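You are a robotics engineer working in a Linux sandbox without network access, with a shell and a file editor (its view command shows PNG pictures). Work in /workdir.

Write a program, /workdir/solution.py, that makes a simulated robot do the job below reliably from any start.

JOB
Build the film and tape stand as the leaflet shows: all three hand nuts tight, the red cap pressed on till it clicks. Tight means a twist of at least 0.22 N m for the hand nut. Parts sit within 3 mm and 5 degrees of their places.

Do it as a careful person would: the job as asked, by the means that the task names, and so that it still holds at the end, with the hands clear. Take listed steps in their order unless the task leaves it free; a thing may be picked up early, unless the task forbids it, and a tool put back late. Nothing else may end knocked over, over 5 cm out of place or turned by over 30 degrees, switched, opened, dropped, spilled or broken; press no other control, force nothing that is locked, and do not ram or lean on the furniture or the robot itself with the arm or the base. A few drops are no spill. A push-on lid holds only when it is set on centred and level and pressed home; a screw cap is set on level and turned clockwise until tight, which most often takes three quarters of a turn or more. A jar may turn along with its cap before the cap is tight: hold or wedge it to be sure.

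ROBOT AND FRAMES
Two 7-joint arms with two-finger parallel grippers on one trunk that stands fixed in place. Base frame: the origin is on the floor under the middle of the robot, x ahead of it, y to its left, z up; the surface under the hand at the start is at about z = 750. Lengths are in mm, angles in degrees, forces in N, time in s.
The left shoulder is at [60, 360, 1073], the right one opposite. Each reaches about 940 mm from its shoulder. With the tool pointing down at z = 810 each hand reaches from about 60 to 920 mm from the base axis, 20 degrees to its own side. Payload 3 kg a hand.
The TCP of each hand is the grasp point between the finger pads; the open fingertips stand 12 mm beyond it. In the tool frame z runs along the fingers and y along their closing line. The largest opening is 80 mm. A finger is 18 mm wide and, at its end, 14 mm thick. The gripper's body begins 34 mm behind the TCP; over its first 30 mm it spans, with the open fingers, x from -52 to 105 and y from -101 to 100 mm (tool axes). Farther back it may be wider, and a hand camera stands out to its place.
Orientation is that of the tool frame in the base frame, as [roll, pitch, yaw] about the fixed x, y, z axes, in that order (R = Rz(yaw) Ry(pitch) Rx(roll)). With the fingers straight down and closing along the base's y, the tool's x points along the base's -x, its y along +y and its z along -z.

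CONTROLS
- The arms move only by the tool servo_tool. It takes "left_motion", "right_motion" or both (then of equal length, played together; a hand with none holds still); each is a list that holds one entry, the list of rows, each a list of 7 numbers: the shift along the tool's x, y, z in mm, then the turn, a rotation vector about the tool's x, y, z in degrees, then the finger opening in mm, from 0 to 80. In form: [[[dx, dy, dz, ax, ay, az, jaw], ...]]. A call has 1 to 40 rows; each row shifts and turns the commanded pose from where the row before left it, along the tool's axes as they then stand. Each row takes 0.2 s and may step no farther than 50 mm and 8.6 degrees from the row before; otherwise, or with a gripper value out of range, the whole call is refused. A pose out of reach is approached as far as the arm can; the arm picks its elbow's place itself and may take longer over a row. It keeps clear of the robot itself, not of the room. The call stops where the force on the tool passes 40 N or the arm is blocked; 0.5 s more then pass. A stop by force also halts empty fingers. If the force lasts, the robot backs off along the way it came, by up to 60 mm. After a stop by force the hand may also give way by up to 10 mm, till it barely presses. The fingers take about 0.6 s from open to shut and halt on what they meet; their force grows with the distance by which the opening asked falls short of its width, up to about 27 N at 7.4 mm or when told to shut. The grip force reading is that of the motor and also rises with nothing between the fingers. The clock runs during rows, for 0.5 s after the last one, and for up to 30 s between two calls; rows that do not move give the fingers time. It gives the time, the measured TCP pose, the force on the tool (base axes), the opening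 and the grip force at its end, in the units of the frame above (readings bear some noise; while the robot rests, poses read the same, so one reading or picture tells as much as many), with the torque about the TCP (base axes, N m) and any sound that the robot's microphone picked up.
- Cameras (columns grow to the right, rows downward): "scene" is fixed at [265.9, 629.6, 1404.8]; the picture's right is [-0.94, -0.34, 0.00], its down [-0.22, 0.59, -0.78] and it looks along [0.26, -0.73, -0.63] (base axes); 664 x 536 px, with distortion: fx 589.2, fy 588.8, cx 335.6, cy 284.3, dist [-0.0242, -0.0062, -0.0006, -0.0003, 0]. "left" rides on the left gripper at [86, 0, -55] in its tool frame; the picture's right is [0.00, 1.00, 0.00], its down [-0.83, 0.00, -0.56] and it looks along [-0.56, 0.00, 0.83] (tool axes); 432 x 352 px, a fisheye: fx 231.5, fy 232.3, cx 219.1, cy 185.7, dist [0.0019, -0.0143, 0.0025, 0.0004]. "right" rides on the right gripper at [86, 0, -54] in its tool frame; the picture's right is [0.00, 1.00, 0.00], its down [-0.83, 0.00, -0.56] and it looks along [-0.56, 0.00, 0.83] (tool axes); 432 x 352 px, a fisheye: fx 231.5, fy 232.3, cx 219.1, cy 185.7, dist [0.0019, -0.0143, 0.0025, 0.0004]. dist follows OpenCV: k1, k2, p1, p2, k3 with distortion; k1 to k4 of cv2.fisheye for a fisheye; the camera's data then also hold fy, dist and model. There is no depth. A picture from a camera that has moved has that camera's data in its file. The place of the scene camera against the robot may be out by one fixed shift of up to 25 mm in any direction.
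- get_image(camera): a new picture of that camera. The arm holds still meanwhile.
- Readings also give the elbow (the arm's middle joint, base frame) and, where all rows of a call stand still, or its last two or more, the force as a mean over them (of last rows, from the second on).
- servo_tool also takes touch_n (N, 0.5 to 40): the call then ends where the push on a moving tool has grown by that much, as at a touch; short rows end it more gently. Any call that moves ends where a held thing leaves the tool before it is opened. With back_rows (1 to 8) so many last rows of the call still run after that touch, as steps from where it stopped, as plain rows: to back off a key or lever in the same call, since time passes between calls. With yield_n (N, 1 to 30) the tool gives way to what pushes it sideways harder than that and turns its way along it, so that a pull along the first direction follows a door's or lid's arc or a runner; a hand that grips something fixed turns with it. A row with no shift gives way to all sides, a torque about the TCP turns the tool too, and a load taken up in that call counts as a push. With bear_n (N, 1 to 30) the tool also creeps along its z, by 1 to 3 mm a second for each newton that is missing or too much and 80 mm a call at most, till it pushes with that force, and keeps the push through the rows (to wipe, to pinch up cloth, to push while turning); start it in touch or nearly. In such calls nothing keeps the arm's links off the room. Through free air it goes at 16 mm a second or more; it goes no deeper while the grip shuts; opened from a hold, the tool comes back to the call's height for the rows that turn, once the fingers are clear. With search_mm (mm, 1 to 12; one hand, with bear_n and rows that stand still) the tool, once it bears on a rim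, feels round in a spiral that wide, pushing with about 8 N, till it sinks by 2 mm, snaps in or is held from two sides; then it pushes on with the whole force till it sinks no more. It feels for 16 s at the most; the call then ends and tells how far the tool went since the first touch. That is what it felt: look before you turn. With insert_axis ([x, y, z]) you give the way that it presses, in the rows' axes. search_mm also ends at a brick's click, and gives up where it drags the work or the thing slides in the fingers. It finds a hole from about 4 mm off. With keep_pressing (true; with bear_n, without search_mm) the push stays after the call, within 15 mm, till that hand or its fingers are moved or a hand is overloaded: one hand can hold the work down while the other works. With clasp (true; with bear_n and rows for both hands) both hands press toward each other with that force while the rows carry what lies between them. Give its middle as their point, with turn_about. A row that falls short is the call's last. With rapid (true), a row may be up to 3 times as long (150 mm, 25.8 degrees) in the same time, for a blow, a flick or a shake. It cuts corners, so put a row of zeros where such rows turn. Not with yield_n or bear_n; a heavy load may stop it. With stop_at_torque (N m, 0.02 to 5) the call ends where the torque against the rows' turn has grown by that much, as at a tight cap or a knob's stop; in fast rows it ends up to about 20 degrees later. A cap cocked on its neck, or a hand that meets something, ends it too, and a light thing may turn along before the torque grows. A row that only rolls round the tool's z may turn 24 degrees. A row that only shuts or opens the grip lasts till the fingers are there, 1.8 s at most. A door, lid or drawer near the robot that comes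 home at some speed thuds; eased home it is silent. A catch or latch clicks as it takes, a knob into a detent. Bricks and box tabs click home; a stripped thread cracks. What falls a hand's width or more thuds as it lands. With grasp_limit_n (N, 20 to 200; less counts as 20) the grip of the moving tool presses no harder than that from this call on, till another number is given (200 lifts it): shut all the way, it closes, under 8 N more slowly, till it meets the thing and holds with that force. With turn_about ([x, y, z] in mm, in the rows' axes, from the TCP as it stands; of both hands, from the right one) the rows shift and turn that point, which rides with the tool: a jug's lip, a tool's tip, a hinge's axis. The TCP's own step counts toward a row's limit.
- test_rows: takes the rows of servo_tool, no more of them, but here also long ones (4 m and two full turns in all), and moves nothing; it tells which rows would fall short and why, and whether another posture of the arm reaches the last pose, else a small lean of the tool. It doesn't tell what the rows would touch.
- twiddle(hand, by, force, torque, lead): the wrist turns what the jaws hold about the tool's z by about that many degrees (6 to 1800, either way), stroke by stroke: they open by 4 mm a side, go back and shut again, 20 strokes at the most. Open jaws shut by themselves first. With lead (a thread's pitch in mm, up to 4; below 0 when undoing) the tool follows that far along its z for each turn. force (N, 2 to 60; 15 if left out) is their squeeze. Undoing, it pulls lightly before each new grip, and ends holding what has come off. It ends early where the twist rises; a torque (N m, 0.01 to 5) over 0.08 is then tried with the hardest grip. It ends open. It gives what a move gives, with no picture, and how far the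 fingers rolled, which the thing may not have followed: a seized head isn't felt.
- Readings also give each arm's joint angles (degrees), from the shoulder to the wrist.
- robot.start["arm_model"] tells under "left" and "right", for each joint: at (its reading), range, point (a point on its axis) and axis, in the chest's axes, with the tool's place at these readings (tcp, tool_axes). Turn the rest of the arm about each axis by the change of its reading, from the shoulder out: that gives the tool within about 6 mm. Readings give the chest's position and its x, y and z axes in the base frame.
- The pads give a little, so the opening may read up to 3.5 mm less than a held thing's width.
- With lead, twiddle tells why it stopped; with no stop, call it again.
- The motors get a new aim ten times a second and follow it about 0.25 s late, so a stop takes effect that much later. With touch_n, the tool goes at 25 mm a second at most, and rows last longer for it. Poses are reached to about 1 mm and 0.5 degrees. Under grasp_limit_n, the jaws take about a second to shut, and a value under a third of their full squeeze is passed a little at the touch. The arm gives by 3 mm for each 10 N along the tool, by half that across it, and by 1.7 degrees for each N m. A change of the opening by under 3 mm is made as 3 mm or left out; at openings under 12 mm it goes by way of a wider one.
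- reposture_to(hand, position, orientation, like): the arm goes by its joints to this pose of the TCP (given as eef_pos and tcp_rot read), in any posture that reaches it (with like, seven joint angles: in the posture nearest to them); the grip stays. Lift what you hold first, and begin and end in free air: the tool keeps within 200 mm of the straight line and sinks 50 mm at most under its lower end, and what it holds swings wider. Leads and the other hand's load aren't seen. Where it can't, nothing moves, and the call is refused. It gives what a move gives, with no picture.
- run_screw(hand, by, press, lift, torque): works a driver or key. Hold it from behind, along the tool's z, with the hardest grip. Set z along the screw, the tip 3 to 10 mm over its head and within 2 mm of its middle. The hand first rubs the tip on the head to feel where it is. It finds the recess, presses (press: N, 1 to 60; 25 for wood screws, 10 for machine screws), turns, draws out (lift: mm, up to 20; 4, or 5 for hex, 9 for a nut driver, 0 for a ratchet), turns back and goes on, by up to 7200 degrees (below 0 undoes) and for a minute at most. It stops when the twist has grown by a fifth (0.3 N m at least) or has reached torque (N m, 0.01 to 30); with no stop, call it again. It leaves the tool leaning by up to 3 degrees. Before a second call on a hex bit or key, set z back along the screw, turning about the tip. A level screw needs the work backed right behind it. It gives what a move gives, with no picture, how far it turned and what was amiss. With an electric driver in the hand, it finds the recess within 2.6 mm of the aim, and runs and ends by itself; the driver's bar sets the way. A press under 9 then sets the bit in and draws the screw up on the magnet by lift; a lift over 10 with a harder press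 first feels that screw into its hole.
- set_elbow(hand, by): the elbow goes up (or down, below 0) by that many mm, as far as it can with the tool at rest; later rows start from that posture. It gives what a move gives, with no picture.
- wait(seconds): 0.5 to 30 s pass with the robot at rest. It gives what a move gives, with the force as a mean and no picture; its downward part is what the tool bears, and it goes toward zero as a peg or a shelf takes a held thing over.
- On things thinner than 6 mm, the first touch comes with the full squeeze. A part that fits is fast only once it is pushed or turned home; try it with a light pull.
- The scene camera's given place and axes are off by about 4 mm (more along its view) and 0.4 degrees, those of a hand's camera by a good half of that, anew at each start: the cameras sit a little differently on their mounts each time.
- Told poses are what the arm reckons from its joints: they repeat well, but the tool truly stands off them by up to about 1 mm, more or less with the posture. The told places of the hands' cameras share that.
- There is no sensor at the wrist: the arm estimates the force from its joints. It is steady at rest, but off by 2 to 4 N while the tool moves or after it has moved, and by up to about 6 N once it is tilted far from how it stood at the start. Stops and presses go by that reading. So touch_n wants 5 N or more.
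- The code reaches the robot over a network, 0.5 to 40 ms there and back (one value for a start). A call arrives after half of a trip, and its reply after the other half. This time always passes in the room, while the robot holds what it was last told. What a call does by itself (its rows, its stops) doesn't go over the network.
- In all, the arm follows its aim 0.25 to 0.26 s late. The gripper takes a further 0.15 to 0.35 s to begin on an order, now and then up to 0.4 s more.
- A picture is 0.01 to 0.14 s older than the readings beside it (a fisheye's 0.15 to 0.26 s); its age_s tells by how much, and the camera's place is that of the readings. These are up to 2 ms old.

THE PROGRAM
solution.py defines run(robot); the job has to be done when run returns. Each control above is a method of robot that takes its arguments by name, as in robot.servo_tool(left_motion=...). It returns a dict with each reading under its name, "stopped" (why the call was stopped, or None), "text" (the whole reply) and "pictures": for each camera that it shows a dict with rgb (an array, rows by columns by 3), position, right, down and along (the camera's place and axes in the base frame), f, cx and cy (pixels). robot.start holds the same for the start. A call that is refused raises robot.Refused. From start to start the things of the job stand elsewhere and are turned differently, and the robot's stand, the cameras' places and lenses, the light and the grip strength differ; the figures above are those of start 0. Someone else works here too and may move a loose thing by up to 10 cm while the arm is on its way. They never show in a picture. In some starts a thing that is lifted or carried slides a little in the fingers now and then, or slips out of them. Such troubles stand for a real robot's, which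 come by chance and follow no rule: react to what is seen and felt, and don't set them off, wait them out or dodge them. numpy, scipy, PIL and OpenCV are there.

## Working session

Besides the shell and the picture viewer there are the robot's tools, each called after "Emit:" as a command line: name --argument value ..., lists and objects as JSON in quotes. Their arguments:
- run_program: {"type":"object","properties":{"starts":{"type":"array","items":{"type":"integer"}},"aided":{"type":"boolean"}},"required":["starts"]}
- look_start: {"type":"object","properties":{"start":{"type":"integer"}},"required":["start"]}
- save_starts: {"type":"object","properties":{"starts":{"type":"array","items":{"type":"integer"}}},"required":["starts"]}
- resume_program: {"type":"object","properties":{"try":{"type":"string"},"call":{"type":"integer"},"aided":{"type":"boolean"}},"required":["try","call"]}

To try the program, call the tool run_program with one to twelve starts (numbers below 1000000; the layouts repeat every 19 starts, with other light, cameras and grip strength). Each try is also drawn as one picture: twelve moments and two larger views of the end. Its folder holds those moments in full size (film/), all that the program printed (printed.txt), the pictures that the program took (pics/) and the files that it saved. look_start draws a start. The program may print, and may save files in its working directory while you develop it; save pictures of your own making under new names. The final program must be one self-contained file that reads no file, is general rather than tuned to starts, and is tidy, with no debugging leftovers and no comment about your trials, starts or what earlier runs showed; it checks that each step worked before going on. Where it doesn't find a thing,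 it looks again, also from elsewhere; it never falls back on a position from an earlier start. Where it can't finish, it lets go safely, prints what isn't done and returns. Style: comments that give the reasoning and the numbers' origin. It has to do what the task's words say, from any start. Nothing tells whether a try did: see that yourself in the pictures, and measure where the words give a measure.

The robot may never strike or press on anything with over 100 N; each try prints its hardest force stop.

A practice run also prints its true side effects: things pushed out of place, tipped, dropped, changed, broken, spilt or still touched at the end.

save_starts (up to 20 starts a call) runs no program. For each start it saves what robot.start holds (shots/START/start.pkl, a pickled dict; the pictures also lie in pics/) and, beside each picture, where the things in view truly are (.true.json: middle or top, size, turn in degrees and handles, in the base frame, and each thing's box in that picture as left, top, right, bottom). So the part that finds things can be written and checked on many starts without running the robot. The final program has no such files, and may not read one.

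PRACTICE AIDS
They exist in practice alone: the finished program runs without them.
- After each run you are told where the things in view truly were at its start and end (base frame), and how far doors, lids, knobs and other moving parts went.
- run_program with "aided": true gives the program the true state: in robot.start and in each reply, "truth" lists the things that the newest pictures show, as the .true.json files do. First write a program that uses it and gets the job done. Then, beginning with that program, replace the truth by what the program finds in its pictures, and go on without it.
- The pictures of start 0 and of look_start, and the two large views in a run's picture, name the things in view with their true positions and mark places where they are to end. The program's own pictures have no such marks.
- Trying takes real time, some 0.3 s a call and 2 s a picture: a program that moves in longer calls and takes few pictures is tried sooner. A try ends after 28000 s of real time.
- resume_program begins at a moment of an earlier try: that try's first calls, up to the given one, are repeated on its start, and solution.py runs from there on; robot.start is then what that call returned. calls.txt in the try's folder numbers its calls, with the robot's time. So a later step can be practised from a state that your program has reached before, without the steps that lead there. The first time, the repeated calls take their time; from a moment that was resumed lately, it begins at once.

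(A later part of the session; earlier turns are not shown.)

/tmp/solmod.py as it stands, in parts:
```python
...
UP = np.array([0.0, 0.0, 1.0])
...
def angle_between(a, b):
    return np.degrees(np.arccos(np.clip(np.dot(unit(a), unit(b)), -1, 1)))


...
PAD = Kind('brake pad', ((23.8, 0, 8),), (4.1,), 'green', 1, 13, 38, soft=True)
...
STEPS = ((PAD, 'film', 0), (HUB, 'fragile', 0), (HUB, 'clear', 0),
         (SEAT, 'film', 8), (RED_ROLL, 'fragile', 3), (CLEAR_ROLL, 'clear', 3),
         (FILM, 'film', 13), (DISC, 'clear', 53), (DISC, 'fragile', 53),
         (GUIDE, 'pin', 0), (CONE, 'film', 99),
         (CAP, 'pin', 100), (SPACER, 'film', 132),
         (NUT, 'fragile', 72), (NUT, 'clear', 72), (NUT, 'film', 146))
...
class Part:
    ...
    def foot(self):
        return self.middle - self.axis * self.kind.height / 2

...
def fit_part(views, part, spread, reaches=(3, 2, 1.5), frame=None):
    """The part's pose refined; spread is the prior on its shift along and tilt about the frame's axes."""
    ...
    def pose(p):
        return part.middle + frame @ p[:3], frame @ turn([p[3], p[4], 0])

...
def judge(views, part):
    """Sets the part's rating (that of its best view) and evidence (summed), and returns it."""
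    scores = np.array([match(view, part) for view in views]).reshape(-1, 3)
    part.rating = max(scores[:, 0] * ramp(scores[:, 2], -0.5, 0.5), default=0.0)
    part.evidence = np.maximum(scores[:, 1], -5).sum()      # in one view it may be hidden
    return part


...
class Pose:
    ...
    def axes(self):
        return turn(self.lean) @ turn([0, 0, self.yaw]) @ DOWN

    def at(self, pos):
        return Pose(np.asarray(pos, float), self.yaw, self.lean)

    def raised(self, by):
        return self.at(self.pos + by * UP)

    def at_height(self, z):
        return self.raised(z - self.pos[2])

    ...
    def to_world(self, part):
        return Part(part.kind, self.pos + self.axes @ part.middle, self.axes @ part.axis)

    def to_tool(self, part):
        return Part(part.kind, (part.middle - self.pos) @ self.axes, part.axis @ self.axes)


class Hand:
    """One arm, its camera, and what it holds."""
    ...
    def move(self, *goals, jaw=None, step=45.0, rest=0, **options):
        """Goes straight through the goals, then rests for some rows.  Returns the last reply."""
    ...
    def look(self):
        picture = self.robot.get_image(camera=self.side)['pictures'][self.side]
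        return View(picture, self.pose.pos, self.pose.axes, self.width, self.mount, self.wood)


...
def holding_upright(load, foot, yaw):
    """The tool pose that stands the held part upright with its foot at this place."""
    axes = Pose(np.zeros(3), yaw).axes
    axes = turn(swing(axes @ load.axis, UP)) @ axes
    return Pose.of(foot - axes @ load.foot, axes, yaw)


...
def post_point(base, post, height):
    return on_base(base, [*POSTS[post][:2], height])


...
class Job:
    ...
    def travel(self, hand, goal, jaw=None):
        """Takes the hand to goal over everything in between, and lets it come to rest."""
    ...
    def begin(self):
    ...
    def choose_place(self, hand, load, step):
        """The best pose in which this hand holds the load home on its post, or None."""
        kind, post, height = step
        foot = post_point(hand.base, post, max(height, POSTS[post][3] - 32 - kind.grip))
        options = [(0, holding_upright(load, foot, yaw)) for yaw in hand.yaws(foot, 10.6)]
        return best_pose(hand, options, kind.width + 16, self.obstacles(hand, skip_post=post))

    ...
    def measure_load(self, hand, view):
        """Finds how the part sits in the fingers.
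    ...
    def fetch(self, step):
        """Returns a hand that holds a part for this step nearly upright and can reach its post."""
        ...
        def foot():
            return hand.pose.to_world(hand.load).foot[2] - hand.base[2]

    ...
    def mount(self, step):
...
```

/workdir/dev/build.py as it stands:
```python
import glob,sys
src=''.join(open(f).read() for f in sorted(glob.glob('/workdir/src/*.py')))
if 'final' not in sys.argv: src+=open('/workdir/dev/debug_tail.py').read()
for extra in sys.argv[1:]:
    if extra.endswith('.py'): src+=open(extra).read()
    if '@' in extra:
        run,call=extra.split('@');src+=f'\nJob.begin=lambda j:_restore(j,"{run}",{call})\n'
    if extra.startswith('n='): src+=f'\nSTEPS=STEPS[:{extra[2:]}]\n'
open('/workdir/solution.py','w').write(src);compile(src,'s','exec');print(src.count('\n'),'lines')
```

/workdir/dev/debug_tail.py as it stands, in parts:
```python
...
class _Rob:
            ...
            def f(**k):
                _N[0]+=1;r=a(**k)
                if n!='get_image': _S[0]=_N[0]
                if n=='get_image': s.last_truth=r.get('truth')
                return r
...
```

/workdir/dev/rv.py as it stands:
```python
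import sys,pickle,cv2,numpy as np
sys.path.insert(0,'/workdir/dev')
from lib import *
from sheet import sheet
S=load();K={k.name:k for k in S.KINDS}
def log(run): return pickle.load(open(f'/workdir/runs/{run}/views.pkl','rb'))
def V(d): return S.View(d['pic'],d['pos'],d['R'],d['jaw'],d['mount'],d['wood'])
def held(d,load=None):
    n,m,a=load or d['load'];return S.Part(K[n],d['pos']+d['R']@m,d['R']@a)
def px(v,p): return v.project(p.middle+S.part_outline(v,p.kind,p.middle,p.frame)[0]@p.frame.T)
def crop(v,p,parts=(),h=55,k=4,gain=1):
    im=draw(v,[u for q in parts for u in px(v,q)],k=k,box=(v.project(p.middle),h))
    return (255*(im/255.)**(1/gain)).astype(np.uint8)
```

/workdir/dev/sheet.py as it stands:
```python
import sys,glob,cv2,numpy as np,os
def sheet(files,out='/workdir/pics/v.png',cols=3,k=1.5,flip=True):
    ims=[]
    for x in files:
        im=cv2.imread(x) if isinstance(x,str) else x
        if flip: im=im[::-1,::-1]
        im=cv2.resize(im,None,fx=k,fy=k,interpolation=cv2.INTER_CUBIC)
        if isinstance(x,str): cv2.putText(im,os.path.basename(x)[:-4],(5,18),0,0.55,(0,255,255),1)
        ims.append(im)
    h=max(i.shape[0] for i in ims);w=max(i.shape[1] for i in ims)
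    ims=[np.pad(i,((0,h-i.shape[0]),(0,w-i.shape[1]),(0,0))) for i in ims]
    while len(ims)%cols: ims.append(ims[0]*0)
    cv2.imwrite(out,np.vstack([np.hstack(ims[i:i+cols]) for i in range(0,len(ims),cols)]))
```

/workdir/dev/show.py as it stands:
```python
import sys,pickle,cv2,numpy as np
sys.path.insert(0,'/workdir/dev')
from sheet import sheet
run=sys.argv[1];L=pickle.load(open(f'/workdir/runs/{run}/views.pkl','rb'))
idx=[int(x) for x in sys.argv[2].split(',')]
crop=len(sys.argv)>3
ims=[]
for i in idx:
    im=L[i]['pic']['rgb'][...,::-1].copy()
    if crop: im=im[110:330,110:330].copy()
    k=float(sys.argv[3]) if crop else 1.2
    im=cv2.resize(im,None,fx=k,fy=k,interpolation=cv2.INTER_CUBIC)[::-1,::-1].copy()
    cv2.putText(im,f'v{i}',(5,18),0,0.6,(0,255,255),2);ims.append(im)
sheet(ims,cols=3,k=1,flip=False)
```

```bash
cd /workdir && cut -c1-150 runs/020_start10/printed.txt | tail -70; python3 dev/show.py 022_start10 20,24,25 2
```

```text
STEP 0 tape hub clear t=0 c39 cpu=1 resume@39
  grip v0 left tape hub m=[528.6 355.1 781.8] ax=[-0.  0.] r=0.00 tcp=[528.6 355.1 809.3] yaw=-4 lean=[ 0. -0.] spare=331
    l t=70 c44 touch [529.2 356.3 810.1] y-4 F[-0.4  0.9  0.5] w43.9 g0.0  
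    l t=72 c45 jaw [529.2 356.3 810.1] y-4 F[-0.5  0.8  0.3] w20.5 g24.4  
  load v1 foot=[ 0.7  0.5 54.6] ax=[-0.2 -0.1] r=1.02
  load v2 foot=[ 1.   0.2 55. ] ax=[-0.2 -0.1] r=1.02
  base v2 [522.  -39.8 766.   -0.1]
    l t=81 c51 touch [524.2  74.9 885.9] y-35 F[ 0.9  1.7 -0.6] w20.0 g24.0 ose now lies on the row's line, as far along as the tool got 
    l t=91 c52 search [522.4  75.  819.8] y-34 F[-0.1  0.8 -0.4] w20.0 g24.1 d from two sides; the commanded pose is now the measured one 
    l t=92 c53 jaw [522.4  75.  819.8] y-34 F[-0.3  0.8 -0.3] w34.1 g0.1  
  base v3 [522.6 -40.1 766.   -0. ]
RISE -1.399306010374744
  grip v4 right brake pad m=[ 762.  -410.8  757.9] ax=[10.1  0.2] r=0.00 tcp=[ 763.6 -410.8  766.7] yaw=146 lean=[-0.2 10.1] spare=55
    r t=109 c61 touch [ 763.6 -409.3  767.6] y146 F[0.1 0.7 1.7] w68.9 g0.1  
    r t=111 c62 jaw [ 763.6 -409.3  767.7] y146 F[0.4 0.7 0.9] w36.9 g20.2  
  load v5 foot=[ 0.9  1.1 14. ] ax=[-0.1  0.2] r=0.73
  load v6 foot=[ 0.9  1.  14. ] ax=[-0.2  0.2] r=0.66
  base v6 [521.5 -41.6 766.    0.1]
    r t=120 c68 touch [520.7  76.  865.3] y151 F[-0.8  0.7  0.8] w36.9 g20.0 ose now lies on the row's line, as far along as the tool got 
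    r t=126 c69 search [520.8  75.6 864.5] y151 F[-0.7  1.4  0.5] w36.1 g23.0 d from two sides; the commanded pose is now the measured one 
    r t=127 c70 jaw [520.8  75.5 864.5] y151 F[-0.6  1.4  0.5] w56.2 g0.1  
    r t=131 c72 jaw [520.9  75.6 832.5] y151 F[0.3 0.3 1.8] w40.0 g16.7  
    r t=136 c75 touch [518.5  77.6 867.4] y151 F[0.  0.4 2. ] w37.2 g17.7 ose now lies on the row's line, as far along as the tool got 
PROBE -3 0 actual [-3.1 -0.2] foot 3.4 2.0 37.2
    r t=139 c78 touch [519.5  76.6 867.2] y151 F[ 0.1 -0.4  1.5] w37.2 g17.1 ose now lies on the row's line, as far along as the tool got 
PROBE -2 0 actual [-1.7  0.2] foot 3.2 1.5 37.2
    r t=142 c81 touch [519.5  76.5 867.4] y151 F[ 0.  -0.3  0.8] w37.2 g17.3 ose now lies on the row's line, as far along as the tool got 
PROBE -1.3 0 actual [-1.7  0.2] foot 3.4 0.8 37.2
    r t=145 c84 touch [520.3  75.4 866.5] y152 F[-0.3  0.8  1.7] w37.2 g17.5 ose now lies on the row's line, as far along as the tool got 
PROBE -0.7 0 actual [-0.4  0.8] foot 2.5 1.7 37.2
    r t=148 c87 touch [520.7  75.5 866.7] y151 F[-1.   0.8  1.5] w37.2 g17.3 ose now lies on the row's line, as far along as the tool got 
PROBE 0 0 actual [-0.1  0.5] foot 2.7 1.5 37.2
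    r t=152 c90 touch [521.8  75.2 867. ] y151 F[-0.4  1.4  1.1] w37.2 g16.9 ose now lies on the row's line, as far along as the tool got 
PROBE 0.7 0 actual [1.  0.3] foot 3.0 1.1 37.2
    r t=155 c93 touch [521.6  75.  866.8] y151 F[0.7 1.1 1.2] w37.2 g17.3 ose now lies on the row's line, as far along as the tool got 
PROBE 1.3 0 actual [0.9 0.6] foot 2.8 1.2 37.2
    r t=158 c96 touch [523.2  75.  867.5] y152 F[0.1 0.8 1.2] w37.2 g17.1 ose now lies on the row's line, as far along as the tool got 
PROBE 2 0 actual [ 2.3 -0.2] foot 3.5 1.2 37.2
    r t=160 c99 touch [523.8  74.3 867.3] y151 F[0.5 1.  1.2] w37.2 g17.2 ose now lies on the row's line, as far along as the tool got 
PROBE 3 0 actual [3.2 0.1] foot 3.3 1.2 37.2
    r t=164 c102 touch [521.6  77.9 867.3] y151 F[0.7 0.2 1.6] w37.2 g17.8 ose now lies on the row's line, as far along as the tool got 
PROBE 0 -2 actual [-0.5 -2. ] foot 3.3 1.6 37.2
    r t=166 c105 touch [521.7  76.5 867.2] y151 F[0.1 0.6 1.1] w37.2 g17.0 ose now lies on the row's line, as far along as the tool got 
PROBE 0 -1 actual [ 0.3 -0.8] foot 3.2 1.1 37.2
    r t=170 c108 touch [520.4  74.1 867.3] y151 F[0.6 1.4 1.6] w37.2 g16.8 ose now lies on the row's line, as far along as the tool got 
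PROBE 0 1 actual [0.3 1.9] foot 3.3 1.6 37.2
    r t=172 c111 touch [519.8  73.6 867.2] y152 F[0.6 0.9 1.2] w37.2 g17.5 ose now lies on the row's line, as far along as the tool got 
PROBE 0 2 actual [0.  2.6] foot 3.2 1.2 37.2
    r t=176 c114 touch [520.6  76.3 867. ] y151 F[0.2 0.8 1.7] w37.2 g17.1 ose now lies on the row's line, as far along as the tool got 
PROBE 0 0 actual [-0.6 -0.1] foot 3.0 1.7 37.2
    r t=178 c115 jaw [520.6  76.3 867. ] y151 F[0.1 0.7 1.8] w50.2 g0.1  
RELEASE 0.12
END t 177.5 calls 116 pics 8 cpu 4
```

View /workdir/pics/v.png

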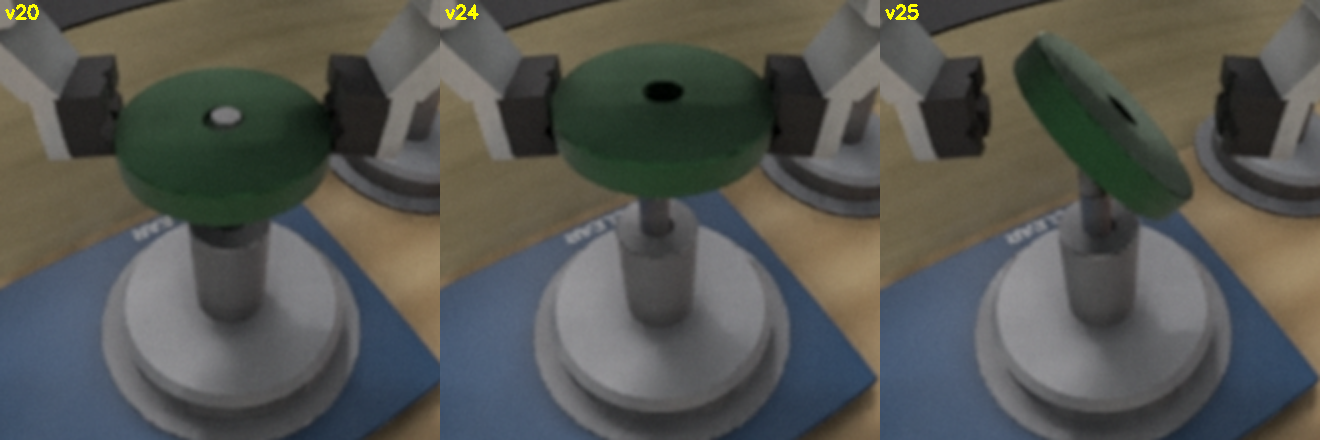

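```bash
cd /workdir && cat > /tmp/x2.py <<'EOF'
def build(self):
    self.begin()
    self.mount(STEPS[2])
    step=(PAD,'clear',53);hand=self.fetch(step);hand.move(jaw=0,grasp_limit_n=20)
    yaw=self.choose_place(hand,hand.load,step).pose.yaw;top=hand.base[2]+84.5
    self.travel(hand,holding_upright(hand.load,post_point(hand.base,'clear',84.5+16),yaw))
    self.measure_load(hand,hand.look())
    ref=holding_upright(hand.load,post_point(hand.base,'clear',84.5),yaw);X=ref.axes[:,0];Y=ref.axes[:,1]
    def load():
        v=hand.look();l=Part(PAD,np.array([0,0,9.5]),np.array([0,0,-1.]))
        fits=[judge([v],fit_part([v],Part(PAD,hand.pose.to_world(l).middle+h*UP),(1,1,4,3,3),(7,4,2.5,1.5))) for h in (-35,-28,-20,-10,0,5,10,15)]
        b=max(fits,key=lambda f:f.evidence);t=hand.pose.to_tool(b)
        print('    v',v.n,t.foot,(t.axis*57.3)[:2],round(b.rating,2));return t
    Z=[ref.pos[2]+3]
    def probe(xy):
        goal=np.array([*xy,Z[0]+2.5]);hand.move(hand.aim.at_height(goal[2]),ref.at(goal),rest=1)
        for _ in range(2):
            e=goal-hand.pose.pos;e[2]=0
            if np.linalg.norm(e)<.35: break
            hand.move(hand.aim.at(hand.aim.pos+.8*e),rest=1)
        hand.move(hand.aim.raised(-12),step=1,touch_n=5);Z[0]=hand.pose.pos[2]
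        return hand.pose.pos.copy()
    c=ref.pos[:2]
    for off in (None,None,None,(1,0),(0,1),(-1,0),(0,-1),(1.6,0),(0,1.6),(-1.6,0),None):
        line=np.arange(-3.5,3.6,.1);G=c+np.array(list(itertools.product(line,line)))
        P=[probe(c+3*X[:2])]
        for k in range(12):
            A=np.array(P);d=np.linalg.norm(G[:,None]-A[:,:2],axis=2);res=A[:,2]+np.maximum(0,.95-.68*d)
            cost=((res-res.mean(1,keepdims=True))**2).sum(1)/.13**2+((G-c)**2).sum(1)/1.**2
            best=G[cost.argmin()];dip=res[cost.argmin()].mean()-P[-1][2]
            if dip>.55: break
            P.append(probe(best))
        print('PROBES',[tuple(((p-ref.pos)@ref.axes).round(1).tolist()) for p in P],'centre',((np.r_[best,0]-ref.pos)@ref.axes)[:2],round(dip,2))
        flat=P[-1][2]+dip;c=best
        if off: q=probe(best+off[0]*X[:2]+off[1]*Y[:2]);print('OFF',off,((q-np.r_[best,flat])@ref.axes))
        s=''
        for jaw,dz in ((39,0),(42,0),(45,0),(45,4.5)):
            r=hand.move(hand.aim.raised(-dz),jaw=jaw,step=.7,rest=2)
            s+=f" | {jaw} z{hand.pose.pos[2]-flat:.1f} F{hand.force[2]} w{hand.width} g{r['right_gripper_force']} {(r['stopped'] or '')[-20:]}"
        print('  ',s);t=load()
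        if t.foot[2]>22:
            for k in range(4):
                hand.move(jaw=52);hand.move(ref.at([*best,hand.base[2]+53+12]),step=5,rest=2);hand.move(jaw=45-.3*k,rest=4)
                hand.move(hand.aim.at_height(top+12+8),step=4,rest=1);t=load()
                if t.foot[2]<18: break
            else: break
        elif angle_between(t.axis,-UP)>8: break
        else: hand.move(hand.aim.raised(12),step=2,rest=1)
        hand.move(jaw=0,rest=2);Z[0]=top+t.foot[2]+2
        if hand.width<30: break
Job.build=build
Hand.move=_mv
EOF
python3 dev/build.py /tmp/x2.py 016_start10@39
```

```text
1513 lines
```

Emit:
resume_program --try "016_start10" --call 39

```text
start 10: the program ran to its end; ended at 302 s after 156 calls; force stops 0; side effects: none; picture: runs/023_start10/film.png
truly, at the start (base frame, mm): tape hub middle [477.0, 210.0, 782.0], turned -89.0 degrees; clear tape roll middle [706.0, 355.0, 780.0], turned -149.0 degrees; cover disc middle [513.0, -285.0, 765.0], turned -90.0 degrees; tape hub middle [529.0, 355.0, 782.0], turned -19.0 degrees; red tape roll middle [646.0, 205.0, 780.0], turned -89.0 degrees; cover disc middle [514.0, -447.0, 765.0], turned 108.0 degrees; brake pad middle [763.0, -410.0, 758.0], turned -83.0 degrees; film seat middle [633.0, -345.0, 766.0], turned -90.0 degrees; black film roll middle [658.0, -432.0, 806.0], turned -90.0 degrees; film cone middle [623.0, -258.0, 772.0], turned -90.0 degrees; brass spacer middle [669.0, 117.0, 763.0], turned -147.0 degrees; film guide middle [713.0, -340.0, 806.0], turned -90.0 degrees; pin cap middle [647.0, -124.0, 764.0], turned -104.0 degrees; hand nut middle [717.0, 28.0, 764.0], turned 180.0 degrees; hand nut middle [643.0, 45.0, 764.0], turned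 26.0 degrees; hand nut middle [708.0, -45.0, 764.0], turned -40.0 degrees
truly, at the end (base frame, mm): tape hub middle [477.0, 210.0, 782.0], turned -89.0 degrees; clear tape roll middle [706.0, 355.0, 780.0], turned -149.0 degrees; cover disc middle [513.0, -285.0, 765.0], turned -90.0 degrees; tape hub middle [523.0, 75.0, 792.0], turned -58.0 degrees; red tape roll middle [646.0, 205.0, 780.0], turned -89.0 degrees; cover disc middle [514.0, -447.0, 765.0], turned 108.0 degrees; brake pad middle [551.0, -40.0, 770.0], turned -134.0 degrees; film seat middle [633.0, -345.0, 766.0], turned -90.0 degrees; black film roll middle [658.0, -432.0, 806.0], turned -90.0 degrees; film cone middle [623.0, -258.0, 772.0], turned -90.0 degrees; brass spacer middle [669.0, 117.0, 763.0], turned -147.0 degrees; film guide middle [713.0, -340.0, 806.0], turned -90.0 degrees; pin cap middle [647.0, -124.0, 764.0], turned -104.0 degrees; hand nut middle [717.0, 28.0, 764.0], turned 180.0 degrees; hand nut middle [643.0, 45.0, 764.0], turned 26.0 degrees; hand nut middle [708.0, -45.0, 764.0], turned -40.0 degrees
STEP 0 tape hub clear t=0 c39 cpu=1 resume@39
  grip v0 left tape hub m=[528.6 355.1 781.9] ax=[0. 0.] r=0.00 tcp=[528.6 355.1 809.4] yaw=-4 lean=[ 0. -0.] spare=331
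  load v1 foot=[ 1.3  0.3 54.5] ax=[ 0.1 -0. ] r=1.03
  load v2 foot=[ 1.5  0.2 54.6] ax=[0.1 0. ] r=1.02
  base v2 [522.1 -39.9 766.1  -0.1]
  base v3 [522.7 -40.2 766.1  -0.1]
RISE -0.40752865662364
  grip v4 right brake pad m=[ 762.2 -411.2  757.8] ax=[9.9 0.1] r=0.00 tcp=[ 763.8 -411.2  766.7] yaw=146 lean=[-0.1  9.9] spare=56
  load v5 foot=[ 1.4  1.  12. ] ax=[0.  0.2] r=0.76
  load v6 foot=[ 1.4  1.  12.3] ax=[0.1 0.3] r=0.68
PROBES [(2.3, -0.8, -0.8), (0.7, -0.6, -0.7), (-0.7, 0.1, -1.2), (1.5, -0.4, -0.5)] centre [-0.3 -5.2] 0.66
    | 39 z-0.2 F-0.5 w40.0 g2.9  | 42 z-0.2 F0.1 w42.4 g0.1  | 45 z-0.2 F0.1 w45.2 g0.2  | 45 z-5.4 F0.9 w45.2 g0.0 
    v 7 [ 0.1  0.8 40.1] [1.4 0.1] 0.98
    v 8 [ 0.2  1.2 51.5] [ 1.  -0.3] 0.98
    v 9 [-0.7  1.2 14.4] [ 1.3 -1.9] 1.03
PROBES [(4.7, -1.2, -1.5), (1.4, -0.9, -0.9)] centre [-0.7 -5. ] 0.61
    | 39 z-0.5 F0.3 w40.3 g0.1  | 42 z-0.5 F0.3 w40.3 g0.1  | 45 z-0.5 F0.3 w45.2 g0.0  | 45 z-5.0 F0.7 w45.2 g0.1 
    v 10 [ 0.5  1.2 40.9] [ 1.  -0.2] 0.98
    v 11 [-0.7  1.4 13.2] [ 1.4 -0.4] 1.05
PROBES [(3.9, -0.8, -1.2), (0.7, -0.5, 8.5)] centre [-1.  -4.9] 5.32
    | 39 z-5.3 F1.4 w40.3 g0.2  | 42 z-5.3 F1.5 w40.3 g0.0  | 45 z-5.3 F1.4 w45.5 g0.2  | 45 z-9.7 F1.9 w45.5 g0.0 
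    v 12 [ 0.9  0.6 31.4] [ 1.  -0.1] 1.01
    v 13 [ 0.9  0.7 51.8] [0.7 0. ] 0.97
    v 14 [-0.7  1.1 14.3] [1.5 0.7] 1.05
PROBES [(3.8, -1.2, -1.5), (0.9, -0.8, 7.7)] centre [-0.7 -5.1] 5.07
OFF (1, 0) [0.5 0.3 2.9]
    | 39 z-2.9 F0.1 w40.6 g0.2  | 42 z-2.9 F-0.1 w40.6 g0.1  | 45 z-2.9 F-0.1 w45.5 g0.0  | 45 z-7.4 F0.3 w45.5 g0.1 
    v 15 [-0.9  1.7 33. ] [-0.4 -0.8] 0.96
    v 16 [ 0.7  1.5 52.2] [ 0.3 -0.5] 0.97
    v 17 [-0.1  1.3 13.9] [1. 1.] 1.05
PROBES [(4.1, -1.2, -1.6), (1.0, -0.6, -0.7)] centre [-0.7 -5. ] 0.89
OFF (0, 1) [-0.1  1.3  0.5]
    | 39 z-0.5 F1.0 w39.0 g0.1  | 42 z-0.5 F1.2 w41.9 g0.1  | 45 z-0.5 F1.3 w45.0 g0.0  | 45 z-5.1 F0.9 w45.0 g0.0 
    v 18 [ 0.1 -0.4 50.3] [-0.2  0.1] 0.16
    v 19 [-0.3 -0.3 47.7] [-0.   0.3] 0.04
    v 20 [-0.2  0.  48.3] [-0.7 -0. ] 0.07
    v 21 [-0.1  0.5 48.3] [-0.2  0.1] 0.06
    v 22 [-0.3 -0.1 46.8] [-0.1 -0.3] 0.05
END t 0 calls 195 pics 23 cpu 6
```

```bash
cd /workdir && cat > /tmp/x2.py <<'EOF'
def build(self):
    self.begin()
    self.mount(STEPS[2])
    step=(PAD,'clear',53);hand=self.fetch(step);hand.move(jaw=0,grasp_limit_n=20)
    yaw=self.choose_place(hand,hand.load,step).pose.yaw;top=hand.base[2]+84.5
    self.travel(hand,holding_upright(hand.load,post_point(hand.base,'clear',84.5+16),yaw))
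    self.measure_load(hand,hand.look())
    ref=holding_upright(hand.load,post_point(hand.base,'clear',84.5),yaw);X=ref.axes[:,0];Y=ref.axes[:,1]
    def load():
        v=hand.look();l=Part(PAD,np.array([0,0,9.5]),np.array([0,0,-1.]))
        fits=[judge([v],fit_part([v],Part(PAD,hand.pose.to_world(l).middle+h*UP),(1,1,4,3,3),(7,4,2.5,1.5))) for h in (-35,-28,-20,-10,0,5,10,15)]
        b=max(fits,key=lambda f:f.evidence);t=hand.pose.to_tool(b);t.rating=b.rating
        return t
    def at(): return tuple(((hand.pose.pos-ref.pos)@ref.axes).round(1).tolist())
    c=ref.pos[:2]+1.2*X[:2]-.5*Y[:2]
    for off in ((0,0),(1,0),(0,1),(-1,0),(0,-1),(2,0),(0,2),(-2,0),(0,-2),(0,0)):
        goal=np.array([*(c+off[0]*X[:2]+off[1]*Y[:2]),ref.pos[2]+5]);hand.move(ref.at(goal),rest=1)
        hand.move(hand.aim.raised(-13),step=1,touch_n=5);s=f'{off} w{hand.width} touch{at()}'
        if at()[2]<3:
            r=hand.move(rest=3,bear_n=8,search_mm=3);s+=f" search{at()} {'two' if r['stopped'] else 'none'}"
        for f in (12,17,22,28):
            if at()[2]>3: break
            r=hand.move(rest=3,bear_n=f);s+=f' {f}:{at()}w{hand.width}'
        print(s)
        if at()[2]>3: hand.move(jaw=52,rest=3);t=load();print('   free',t.foot,round(t.rating,2))
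        else: hand.move(hand.aim.raised(8),step=2);continue
        if t.rating<.8 or t.foot[2]<20: break
        for k in range(5):
            hand.move(jaw=52);hand.move(ref.at([*c,hand.base[2]+53+12]),step=5,rest=2);hand.move(jaw=44.7-.2*k,rest=4)
            hand.move(hand.aim.at_height(top+12+8),step=4,rest=1);t=load()
            if t.foot[2]<18: print('   held',t.foot,k);break
        else: break
        hand.move(jaw=0,rest=2)
        if hand.width<30: break
Job.build=build
Hand.move=_mv
EOF
python3 dev/build.py /tmp/x2.py 016_start10@39
```

```text
1497 lines
```

Emit:
resume_program --try "016_start10" --call 39

```text
start 10: the program ran to its end; ended at 358 s after 175 calls; force stops 0; side effects: stand pad is still touched; picture: runs/024_start10/film.png
truly, at the start (base frame, mm): tape hub middle [477.0, 210.0, 782.0], turned -89.0 degrees; clear tape roll middle [706.0, 355.0, 780.0], turned -149.0 degrees; cover disc middle [513.0, -285.0, 765.0], turned -90.0 degrees; tape hub middle [529.0, 355.0, 782.0], turned -19.0 degrees; red tape roll middle [646.0, 205.0, 780.0], turned -89.0 degrees; cover disc middle [514.0, -447.0, 765.0], turned 108.0 degrees; brake pad middle [763.0, -410.0, 758.0], turned -83.0 degrees; film seat middle [633.0, -345.0, 766.0], turned -90.0 degrees; black film roll middle [658.0, -432.0, 806.0], turned -90.0 degrees; film cone middle [623.0, -258.0, 772.0], turned -90.0 degrees; brass spacer middle [669.0, 117.0, 763.0], turned -147.0 degrees; film guide middle [713.0, -340.0, 806.0], turned -90.0 degrees; pin cap middle [647.0, -124.0, 764.0], turned -104.0 degrees; hand nut middle [717.0, 28.0, 764.0], turned 180.0 degrees; hand nut middle [643.0, 45.0, 764.0], turned 26.0 degrees; hand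 nut middle [708.0, -45.0, 764.0], turned -40.0 degrees
truly, at the end (base frame, mm): tape hub middle [478.0, 211.0, 782.0], turned -89.0 degrees; clear tape roll middle [707.0, 355.0, 780.0], turned -149.0 degrees; cover disc middle [513.0, -284.0, 765.0], turned -90.0 degrees; tape hub middle [523.0, 76.0, 792.0], turned -55.0 degrees; red tape roll middle [647.0, 205.0, 780.0], turned -89.0 degrees; cover disc middle [514.0, -446.0, 765.0], turned 108.0 degrees; brake pad middle [524.0, 75.0, 871.0], turned 4.0 degrees; film seat middle [633.0, -345.0, 766.0], turned -90.0 degrees; black film roll middle [658.0, -432.0, 806.0], turned -90.0 degrees; film cone middle [623.0, -257.0, 772.0], turned -90.0 degrees; brass spacer middle [670.0, 117.0, 763.0], turned -147.0 degrees; film guide middle [713.0, -340.0, 806.0], turned -90.0 degrees; pin cap middle [648.0, -124.0, 764.0], turned -104.0 degrees; hand nut middle [718.0, 28.0, 764.0], turned 180.0 degrees; hand nut middle [644.0, 45.0, 764.0], turned 26.0 degrees; hand nut middle [709.0, -45.0, 764.0], turned -40.0 degrees
STEP 0 tape hub clear t=0 c39 cpu=1 resume@39
  grip v0 left tape hub m=[528.6 355.1 782.1] ax=[0. 0.] r=0.00 tcp=[528.6 355.1 809.6] yaw=-4 lean=[ 0. -0.] spare=331
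  load v1 foot=[-0.3  0.3 53.3] ax=[-0.1 -0. ] r=1.02
  load v2 foot=[-0.1 -0.1 53.7] ax=[-0.   0.1] r=1.03
  base v2 [522.1 -40.1 766.1  -0.1]
  base v3 [522.6 -40.  766.1  -0. ]
RISE -1.2996889660078068
  grip v4 right brake pad m=[ 762.2 -411.2  757.8] ax=[9.8 0.6] r=0.00 tcp=[ 763.7 -411.1  766.7] yaw=146 lean=[-0.6  9.9] spare=56
  load v5 foot=[-0.6  1.  14.1] ax=[0.1 0. ] r=0.71
  load v6 foot=[-0.5  1.2 13.4] ax=[0.1 0.1] r=0.65
(0, 0) w36.9 touch(1.4, -0.5, -1.0) search(1.3, 0.0, -0.7) two 12:(1.3, -0.1, -0.7)w36.4 17:(1.3, -0.1, -0.7)w36.4 22:(1.9, -0.3, -0.1)w35.9 28:(2.1, 0.2, 2.2)w36.4
(1, 0) w36.9 touch(1.3, 0.0, 1.6) search(2.6, 0.4, 2.6) two 12:(2.4, 0.1, 2.9)w36.9 17:(2.5, 0.1, 2.9)w36.9 22:(2.4, 0.2, 2.9)w36.9 28:(2.8, 0.2, 3.3)w36.9
   free [-1.3  1.4 40.6] 0.92
   held [-0.5  1.1 12.7] 1
(0, 1) w38.2 touch(0.7, 1.0, 0.3) search(0.3, -0.1, 1.3) two 12:(0.4, -0.1, 1.2)w37.2 17:(0.4, -0.1, 1.3)w36.9 22:(0.6, -0.4, 2.3)w36.1 28:(0.9, -0.3, 3.8)w36.9
   free [-1.2  0.6 41.4] 0.97
   held [-0.6  0.8 11.6] 0
(-1, 0) w37.7 touch(-0.1, -0.6, 1.2) search(0.1, -0.4, 1.1) two 12:(0.1, -0.5, 1.2)w36.7 17:(0.2, -0.5, 1.2)w36.4 22:(0.2, -0.5, 1.3)w36.4 28:(0.3, -0.3, 3.2)w37.2
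   free [-1.   2.6 41.4] 0.95
   held [-0.6  1.1  1.2] 0
(0, -1) w38.5 touch(1.2, -1.6, 8.5)
   free [-0.6  1.6 36. ] 0.99
   held [-0.8  1.2 11.7] 0
(2, 0) w38.0 touch(3.3, -0.7, 0.0) search(0.9, -1.1, 0.9) two 12:(1.2, -1.0, 1.0)w36.7 17:(1.3, -1.0, 1.0)w36.4 22:(1.5, -0.7, 1.5)w36.4 28:(1.5, -0.6, 3.5)w36.9
   free [-1.1  0.3 40.7] 0.93
   held [-0.5  0.8 12. ] 2
(0, 2) w38.0 touch(1.5, 1.6, 0.1) search(-1.4, -1.0, 1.1) two 12:(-1.3, -1.1, 1.1)w37.2 17:(-1.1, -1.1, 1.2)w37.2 22:(-0.9, -1.1, 1.4)w36.4 28:(-0.4, -0.9, 4.0)w37.4
   free [-0.6  1.3 40.7] 0.97
   held [-0.5  0.7  2.7] 0
(-2, 0) w39.0 touch(-0.1, -1.2, 7.1)
   free [ 0.4  1.1 38.2] 1.0
   held [-0.3  1.  11.8] 0
(0, -2) w39.0 touch(1.4, -2.5, -0.4) search(1.1, -1.3, 18.8) two
   free [-0.6  1.3 25.8] 0.98
   held [-0.5  0.9 12.1] 0
(0, 0) w38.0 touch(1.5, -0.8, 0.7) search(0.9, -1.1, 1.0) two 12:(1.4, -1.0, 1.0)w37.7 17:(1.5, -1.0, 1.0)w37.2 22:(1.4, -1.0, 1.8)w38.0 28:(2.0, -1.0, 6.8)w36.1
   free [-1.3  0.5 37.4] 0.92
   held [-0.7  1.2  2.3] 0
END t 0 calls 214 pics 28 cpu 8
```

```bash
cd /workdir && dev/lg 019_start29 0 1 | tail -22; for r in 019_start25 019_start28 018_start10 017_start10; do echo $r; dev/lg $r 0 1 | grep -E "load|search|touch|base" | tail -5; done
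```

```text
BEGIN [(array([523.6, -40. , 766. ,   0.1]), array([ 2.3,  0.5,  2.7,  0.2, -0.2,  0.1])), (array([521.9, -40.8, 765.8,  -0.2]), array([ 0.9,  0.3, -4
STEP 0 brake pad film t=60 c40 cpu=8 resume@39
the brake pad is no longer where it was
STEP 0 brake pad film t=70 c42 cpu=9 resume@41
SURVEY ['red tape roll m=[646.8 205.1 779.4] ax=[-0.2 -0.2] r=1.19', 'tape hub m=[477.9 209.8 781.2] ax=[-0.5  0. ] r=1.06', 'cover disc m=[ 511.4 -28
  grip v27 right brake pad m=[ 761.2 -410.3  757.3] ax=[8.8 0.3] r=0.92 tcp=[ 762.6 -410.2  766.2] yaw=157 lean=[-0.3  8.9] spare=61
    r t=112 c62 touch [ 763.3 -410.7  766.9] y157 F[-1.  -0.8  1.4] w69.0 g0.1  
    r t=114 c63 jaw [ 763.  -410.5  767.1] y157 F[-1.  -0.7  3.2] w35.7 g38.3  
  load v28 foot=[-0.6  0.2 13.5] ax=[0.3 0. ] r=0.70
  load v29 foot=[-0.7  0.3 13.6] ax=[ 0.4 -0. ] r=0.71
  base v29 [520.9 -41.  765.8  -0.2]
    r t=122 c69 touch [ 536.9 -168.9  938.3] y161 F[ 0.9 -1.6  1.5] w35.7 g37.4  T
    r t=126 c70 search [ 535.1 -168.6  939. ] y162 F[ 0.4 -1.6 -0.1] w35.4 g37.3  TWO
    r t=128 c71 jaw [ 535.7 -169.1  938.9] y162 F[-0.7 -1.3  0.8] w54.4 g0.1  
  base v30 [521.6 -41.1 765.7  -0.1]
RISE None
019_start25
  load v21 foot=[-0.3 -0.3 13.7] ax=[-0.3 -0.1] r=0.65
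  base v21 [524.1  59.5 765.9  -0. ]
    r t=85 c51 touch [539.3 -67.9 937.8] y12 F[0.7 0.4 1.3] w37.2 g26.4  T
    r t=92 c52 search [538.4 -68.3 937.9] y12 F[-0.2  0.7  1.3] w37.2 g26.9  TWO
  base v22 [524.5  59.5 765.9   0. ]
019_start28
  load v23 foot=[-0.2  1.1 13.4] ax=[-0.6 -0.2] r=0.56
  base v23 [522.9 -88.4 766.1   0.1]
    r t=106 c59 touch [ 539.3 -217.1  938.8] y61 F[0.2 0.6 0.5] w34.5 g40.6  T
    r t=112 c60 search [ 537.5 -217.   938.6] y61 F[0.1 0.8 0. ] w34.5 g40.4  TWO
  base v24 [522.7 -87.9 766.1   0.1]
018_start10
  load v2 foot=[-1.7  0.4 14.2] ax=[0.3 0. ] r=0.81
  base v2 [520.9 -41.  766.    0.2]
    r t=80 c50 touch [ 539.4 -168.6  939.8] y151 F[-0.6 -0.1 -0.1] w36.9 g19.6  T
    r t=85 c51 search [ 537.7 -169.6  939.4] y151 F[0.1 0.3 0.1] w36.4 g22.6  TWO
  base v3 [520.7 -40.4 766.    0.3]
017_start10
  load v2 foot=[-1.5  0.6 14.6] ax=[-0.2 -0. ] r=0.77
  base v2 [520.9 -41.3 766.    0.3]
    r t=82 c52 touch [ 537.8 -169.8  940.1] y151 F[-0.1  0.   1.1] w36.7 g22.2  T
    r t=88 c54 search [ 536.8 -168.8  940. ] y151 F[1.  0.6 0.8] w36.4 g22.1  TWO
  base v10 [520.8 -40.6 766.    0.3]
```

```bash
cd /workdir
dev/py /tmp/trk.py 019_start25 019_start28 018_start10 | grep err | sed -e 's/old\[.*sup/sup/' | cut -c1-110; grep -h -o "bear.*" runs/019_start2[58]/printed.txt runs/018_start10/printed.txt | cut -c1-160
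```

```text
 0 v21 r brake pad  sup0.93 479  err(tool) [-0.2  0. ] [-0.2  0.3] [-0.2  0.4]
 1 v25 l tape hub   sup0.89 428  err(tool) [ 0.2 -0.6] [ 0.1 -0.4] [ 0.1 -0.4]
 2 v29 l tape hub   sup0.83 495  err(tool) [ 0.4 -0.7] [-0.  -0.4] [-0.  -0.4]
 3 v33 r film seat  sup0.78 779  err(tool) [ 0.1 -1.3] [ 0.  -1.1] [-0.  -0.2]
 4 v37 l red tape r sup0.82 413  err(tool) [-0.  -0.5] [ 0.6 -0.2] [ 0.6 -0.2]
 5 v41 l clear tape sup0.84 216  err(tool) [-0.5 -0.1] [-0.5  0.1] [-0.5  0.1]
 6 v45 r black film sup0.90 939  err(tool) [-0.7  0.3] [-0.4  0.7] [-0.5  0.5]
 7 v49 r cover disc sup0.87 615  err(tool) [-0.  -0.3] [0.4 0.3] [0.4 0.3]
 8 v53 r cover disc sup0.88 397  err(tool) [-0.7 -0. ] [-0.4 -0. ] [-0.4 -0. ]
 9 v57 r film guide sup0.81 906  err(tool) [-0.9 -0.7] [-0.2 -0.7] [-0.3 -0.7]
10 v61 r film cone  sup0.81 923  err(tool) [-1.3  0.6] [-0.9  0.5] [-0.9  0.5]
11 v69 l pin cap    sup0.75 810  err(tool) [ 2.1 -0.4] [ 1.2 -0.7] [ 1.1 -0.2]
12 v73 l brass spac sup0.78 965  err(tool) [ 2.5 -0.7] [ 1.2 -0.5] [ 1.2 -0.3]
13 v77 l hand nut   sup0.76 626  err(tool) [ 0.6 -0.3] [ 0.9 -0.3] [ 0.9 -0.2]
14 v81 l hand nut   sup0.79 687  err(tool) [-0.6 -0.7] [-0.9 -0.2] [-0.6  0.1]
15 v85 r hand nut   sup0.80 1008  err(tool) [-1.5  0.1] [-0.9  0. ] [-1.1  0.1]
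 0 v23 r brake pad  sup0.83 339  err(tool) [-0.5 -1.4] [-0.5 -0.9] [-0.5 -0.2]
 1 v27 l tape hub   sup0.90 431  err(tool) [-0.   0.9] [0.  0.7] [0.  0.7]
 2 v31 l tape hub   sup0.83 454  err(tool) [-0.7 -0.2] [-0.8 -0.4] [-0.8 -0.4]
 3 v35 r film seat  sup0.78 983  err(tool) [-0.3 -0.2] [-0.2 -0.2] [-0.2 -0.2]
 4 v39 l red tape r sup0.79 569  err(tool) [ 1.5 -0.2] [ 1.4 -0.3] [ 1.4 -0.3]
 5 v43 l clear tape sup0.87 335  err(tool) [ 1.3 -0. ] [ 1.5 -0.5] [ 1.5 -0.5]
 6 v47 r black film sup0.79 948  err(tool) [ 0.9 -0.1] [ 1.4 -0.2] [ 1.4 -0.3]
 7 v52 r cover disc sup0.73 553  err(tool) [ 0.5 -0.3] [-0.3 -0.7] [-0.3 -0.7]
 8 v56 r cover disc sup0.66 409  err(tool) [ 0.3 -0.4] [-0.2 -0.4] [-0.2 -0.4]
 9 v69 r film guide sup0.80 844  err(tool) [-0.1  1.4] [-0.2  1.2] [-0.2  1.1]
10 v73 r film cone  sup0.78 932  err(tool) [-0.9  1. ] [-0.7  0.4] [-0.7  0.4]
11 v77 r pin cap    sup0.68 838  err(tool) [-4.3 -1.1] [-4.5  0.2] [-4.6  0.3]
12 v81 r brass spac sup0.72 978  err(tool) [-1.8 -0.5] [-1.6 -0.4] [-1.6 -0.2]
13 v85 l hand nut   sup0.78 722  err(tool) [-0.  -0.5] [ 0.2 -0.8] [ 0.3 -0.3]
14 v90 l hand nut   sup0.75 704  err(tool) [ 3.6 -0.3] [ 9.5 -5.7] [ 9.7 -5.6]
15 v106 r hand nut   sup0.68 984  err(tool) [ 6.  -5.4] [  7.2 -13.7] [  7.1 -13.8]
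 0 v2 r brake pad  sup0.78 446  err(tool) [ 0.3 -0.3] [-0.3  0.1] [-0.2  0.3]
 1 v6 l tape hub   sup0.85 431  err(tool) [0.3 0.2] [0.2 0.3] [0.2 0.3]
 2 v10 l tape hub   sup0.85 493  err(tool) [0.1 0.7] [-0.2  0.7] [-0.2  0.7]
 3 v14 r film seat  sup0.75 669  err(tool) [-0.5 -0.4] [-0.5 -0.3] [-0.5 -0.6]
 4 v18 l red tape r sup0.82 807  err(tool) [0.2 0.6] [-0.2  0.6] [-0.2  0.6]
 5 v22 l clear tape sup0.87 503  err(tool) [-0.4 -0.2] [-0.4 -0.7] [-0.4 -0.7]
 6 v26 r black film sup0.85 946  err(tool) [ 0.4 -1.1] [ 0.4 -1. ] [ 0.4 -1.2]
 7 v30 r cover disc sup0.78 596  err(tool) [ 0.2 -0.5] [ 0.2 -0.7] [ 0.2 -0.7]
 8 v34 r cover disc sup0.82 404  err(tool) [-0.4 -0.8] [-0.1 -0.3] [-0.1 -0.3]
 9 v38 r film guide sup0.69 920  err(tool) [ 1.1 -1.6] [ 1.3 -1.6] [ 1.3 -1.5]
10 v42 r film cone  sup0.77 910  err(tool) [0.5 0. ] [0.6 0.4] [0.6 0.2]
11 v46 l pin cap    sup0.80 835  err(tool) [0.8 0.5] [0.7 0.1] [ 0.7 -0.1]
12 v50 l brass spac sup0.87 759  err(tool) [2.  0.7] [1.6 0.3] [ 1.5 -0.1]
13 v54 l hand nut   sup0.77 745  err(tool) [-6.5  1.1] [-6.2  1.1] [-6.1  0.8]
14 v58 r hand nut   sup0.65 683  err(tool) [-4.7  0.5] [-4.9  0.1] [-4.7  0.3]
15 v68 l hand nut   sup0.79 1068  err(tool) [-5.6  5.1] [-5.8  4.9] [-5.9  5.2]
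bear [483.7 -18.7 880.9] y-183 F[-3.   1.8 12.6] w16.8 g30.9  
bear [484.  -18.7 879.9] y-183 F[-4.4  2.8 16.7] w16.8 g30.7  snap
bear [ 485.1 -167.9  883.1] y175 F[ 0.9  0.2 10.7] w16.5 g42.1  
bear [ 483.7 -167.9  880.5] y175 F[ 0.7  0.3 18. ] w16.5 g41.8  
bear [ 483.7 -167.8  880.3] y175 F[-2.4 -0.6 27. ] w16.5 g41.6  
bear [ 483.7 -167.8  880.2] y175 F[-0.6 -1.5 31.3] w16.5 g42.4  
bear [ 482.8 -118.7  881.7] y-190 F[-3.3  6.2 11.9] w17.4 g24.0  
bear [ 482.8 -118.5  879.9] y-190 F[-5.7  8.3 18.1] w17.4 g23.6  snap
```

```bash
cd /workdir && cat > /tmp/c.py <<'EOF'
from rv import *
ims=[]
for run in ('019_start25','019_start28','018_start10'):
    L=log(run)
    for i,d in enumerate(L):
        if d['load'] and d['load'][0]=='pin cap':
            v=V(d);p=held(d);ims.append(crop(v,p,[],h=32,k=5,gain=1.4))
            print(run,i,d['load'][1].round(1),d['load'][2].round(2),d['jaw'])
sheet(ims,cols=4,k=1,flip=False)
EOF
dev/py /tmp/c.py; cat dev/lib.py dev/sheet.py
```

```text
019_start25 65 [3.8 0.  7.7] [-0.34  0.   -0.94] 16.8
019_start25 66 [3.6 0.5 7.2] [-0.34  0.   -0.94] 16.8
019_start25 68 [0.7 0.  6.3] [-0.  0. -1.] 16.8
019_start25 69 [-2.5  0.7  7.8] [ 0.03 -0.   -1.  ] 16.8
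019_start28 76 [-0.  0.  6.] [ 0. -0. -1.] 16.5
019_start28 77 [-2.4 -0.2  6.3] [ 0.07 -0.   -1.  ] 16.5
018_start10 45 [-0.5  0.   7.3] [ 0. -0. -1.] 17.4
018_start10 46 [-1.2 -0.2  7.4] [ 0.02 -0.   -1.  ] 17.4
import glob,pickle,numpy as np,cv2,sys,types
def load(upto='z'):
    src=''.join(open(f).read() for f in sorted(glob.glob('/workdir/src/*.py')) if f.split('/')[-1][0]<=upto)
    open('/tmp/solmod.py','w').write(src)
    sys.path.insert(0,'/tmp'); import importlib,solmod; return importlib.reload(solmod)
STARTS=[19,21,22,24,26,27,32,37]
def data(s): return pickle.load(open(f'/workdir/runs/013_start{s}/data.pkl','rb'))
def draw(view,pts=(),k=3,box=None,color=(0,255,0)):
    im=cv2.resize(view.picture['rgb'][...,::-1],None,fx=k,fy=k,interpolation=cv2.INTER_CUBIC)
    for u in pts:
        cv2.circle(im,(int((u[0]+.5)*k*16-8),int((u[1]+.5)*k*16-8)),16,color,-1,cv2.LINE_AA,4)
    if box is not None:
        c,h=box; im=cv2.getRectSubPix(im,(int(2*h*k),int(2*h*k)),(float((c[0]+.5)*k),float((c[1]+.5)*k)))
    return im
def prepared(S,s,cache={}):
    D=data(s);out={}
    for side in('left','right'):
        vs=[v for v in D['views'] if v['side']==side]
        for v in vs: v['V']=S.View(v['pic'],v['pos'],v['R'],v['jaw'],np.zeros(6),np.array([.15,.3,0]))
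        cal=[v['V'] for v in vs if v['tag']=='cal']
        b0=S.rough_base(cal);b,m,q=S.calibrate(cal,b0);w=S.wood_tint(cal,b)
        for v in vs: v['V'].set_mount(m);v['V'].set_wood(w)
        out[side]=dict(b0=b0,b=b,m=m,q=q,w=w,nb=sum(S.rough_base([c]) is not None for c in cal))
    D['cal']=out;return D
import sys,glob,cv2,numpy as np,os
def sheet(files,out='/workdir/pics/v.png',cols=3,k=1.5,flip=True):
    ims=[]
    for x in files:
        im=cv2.imread(x) if isinstance(x,str) else x
        if flip: im=im[::-1,::-1]
        im=cv2.resize(im,None,fx=k,fy=k,interpolation=cv2.INTER_CUBIC)
        if isinstance(x,str): cv2.putText(im,os.path.basename(x)[:-4],(5,18),0,0.55,(0,255,255),1)
        ims.append(im)
    h=max(i.shape[0] for i in ims);w=max(i.shape[1] for i in ims)
    ims=[np.pad(i,((0,h-i.shape[0]),(0,w-i.shape[1]),(0,0))) for i in ims]
    while len(ims)%cols: ims.append(ims[0]*0)
    cv2.imwrite(out,np.vstack([np.hstack(ims[i:i+cols]) for i in range(0,len(ims),cols)]))
```

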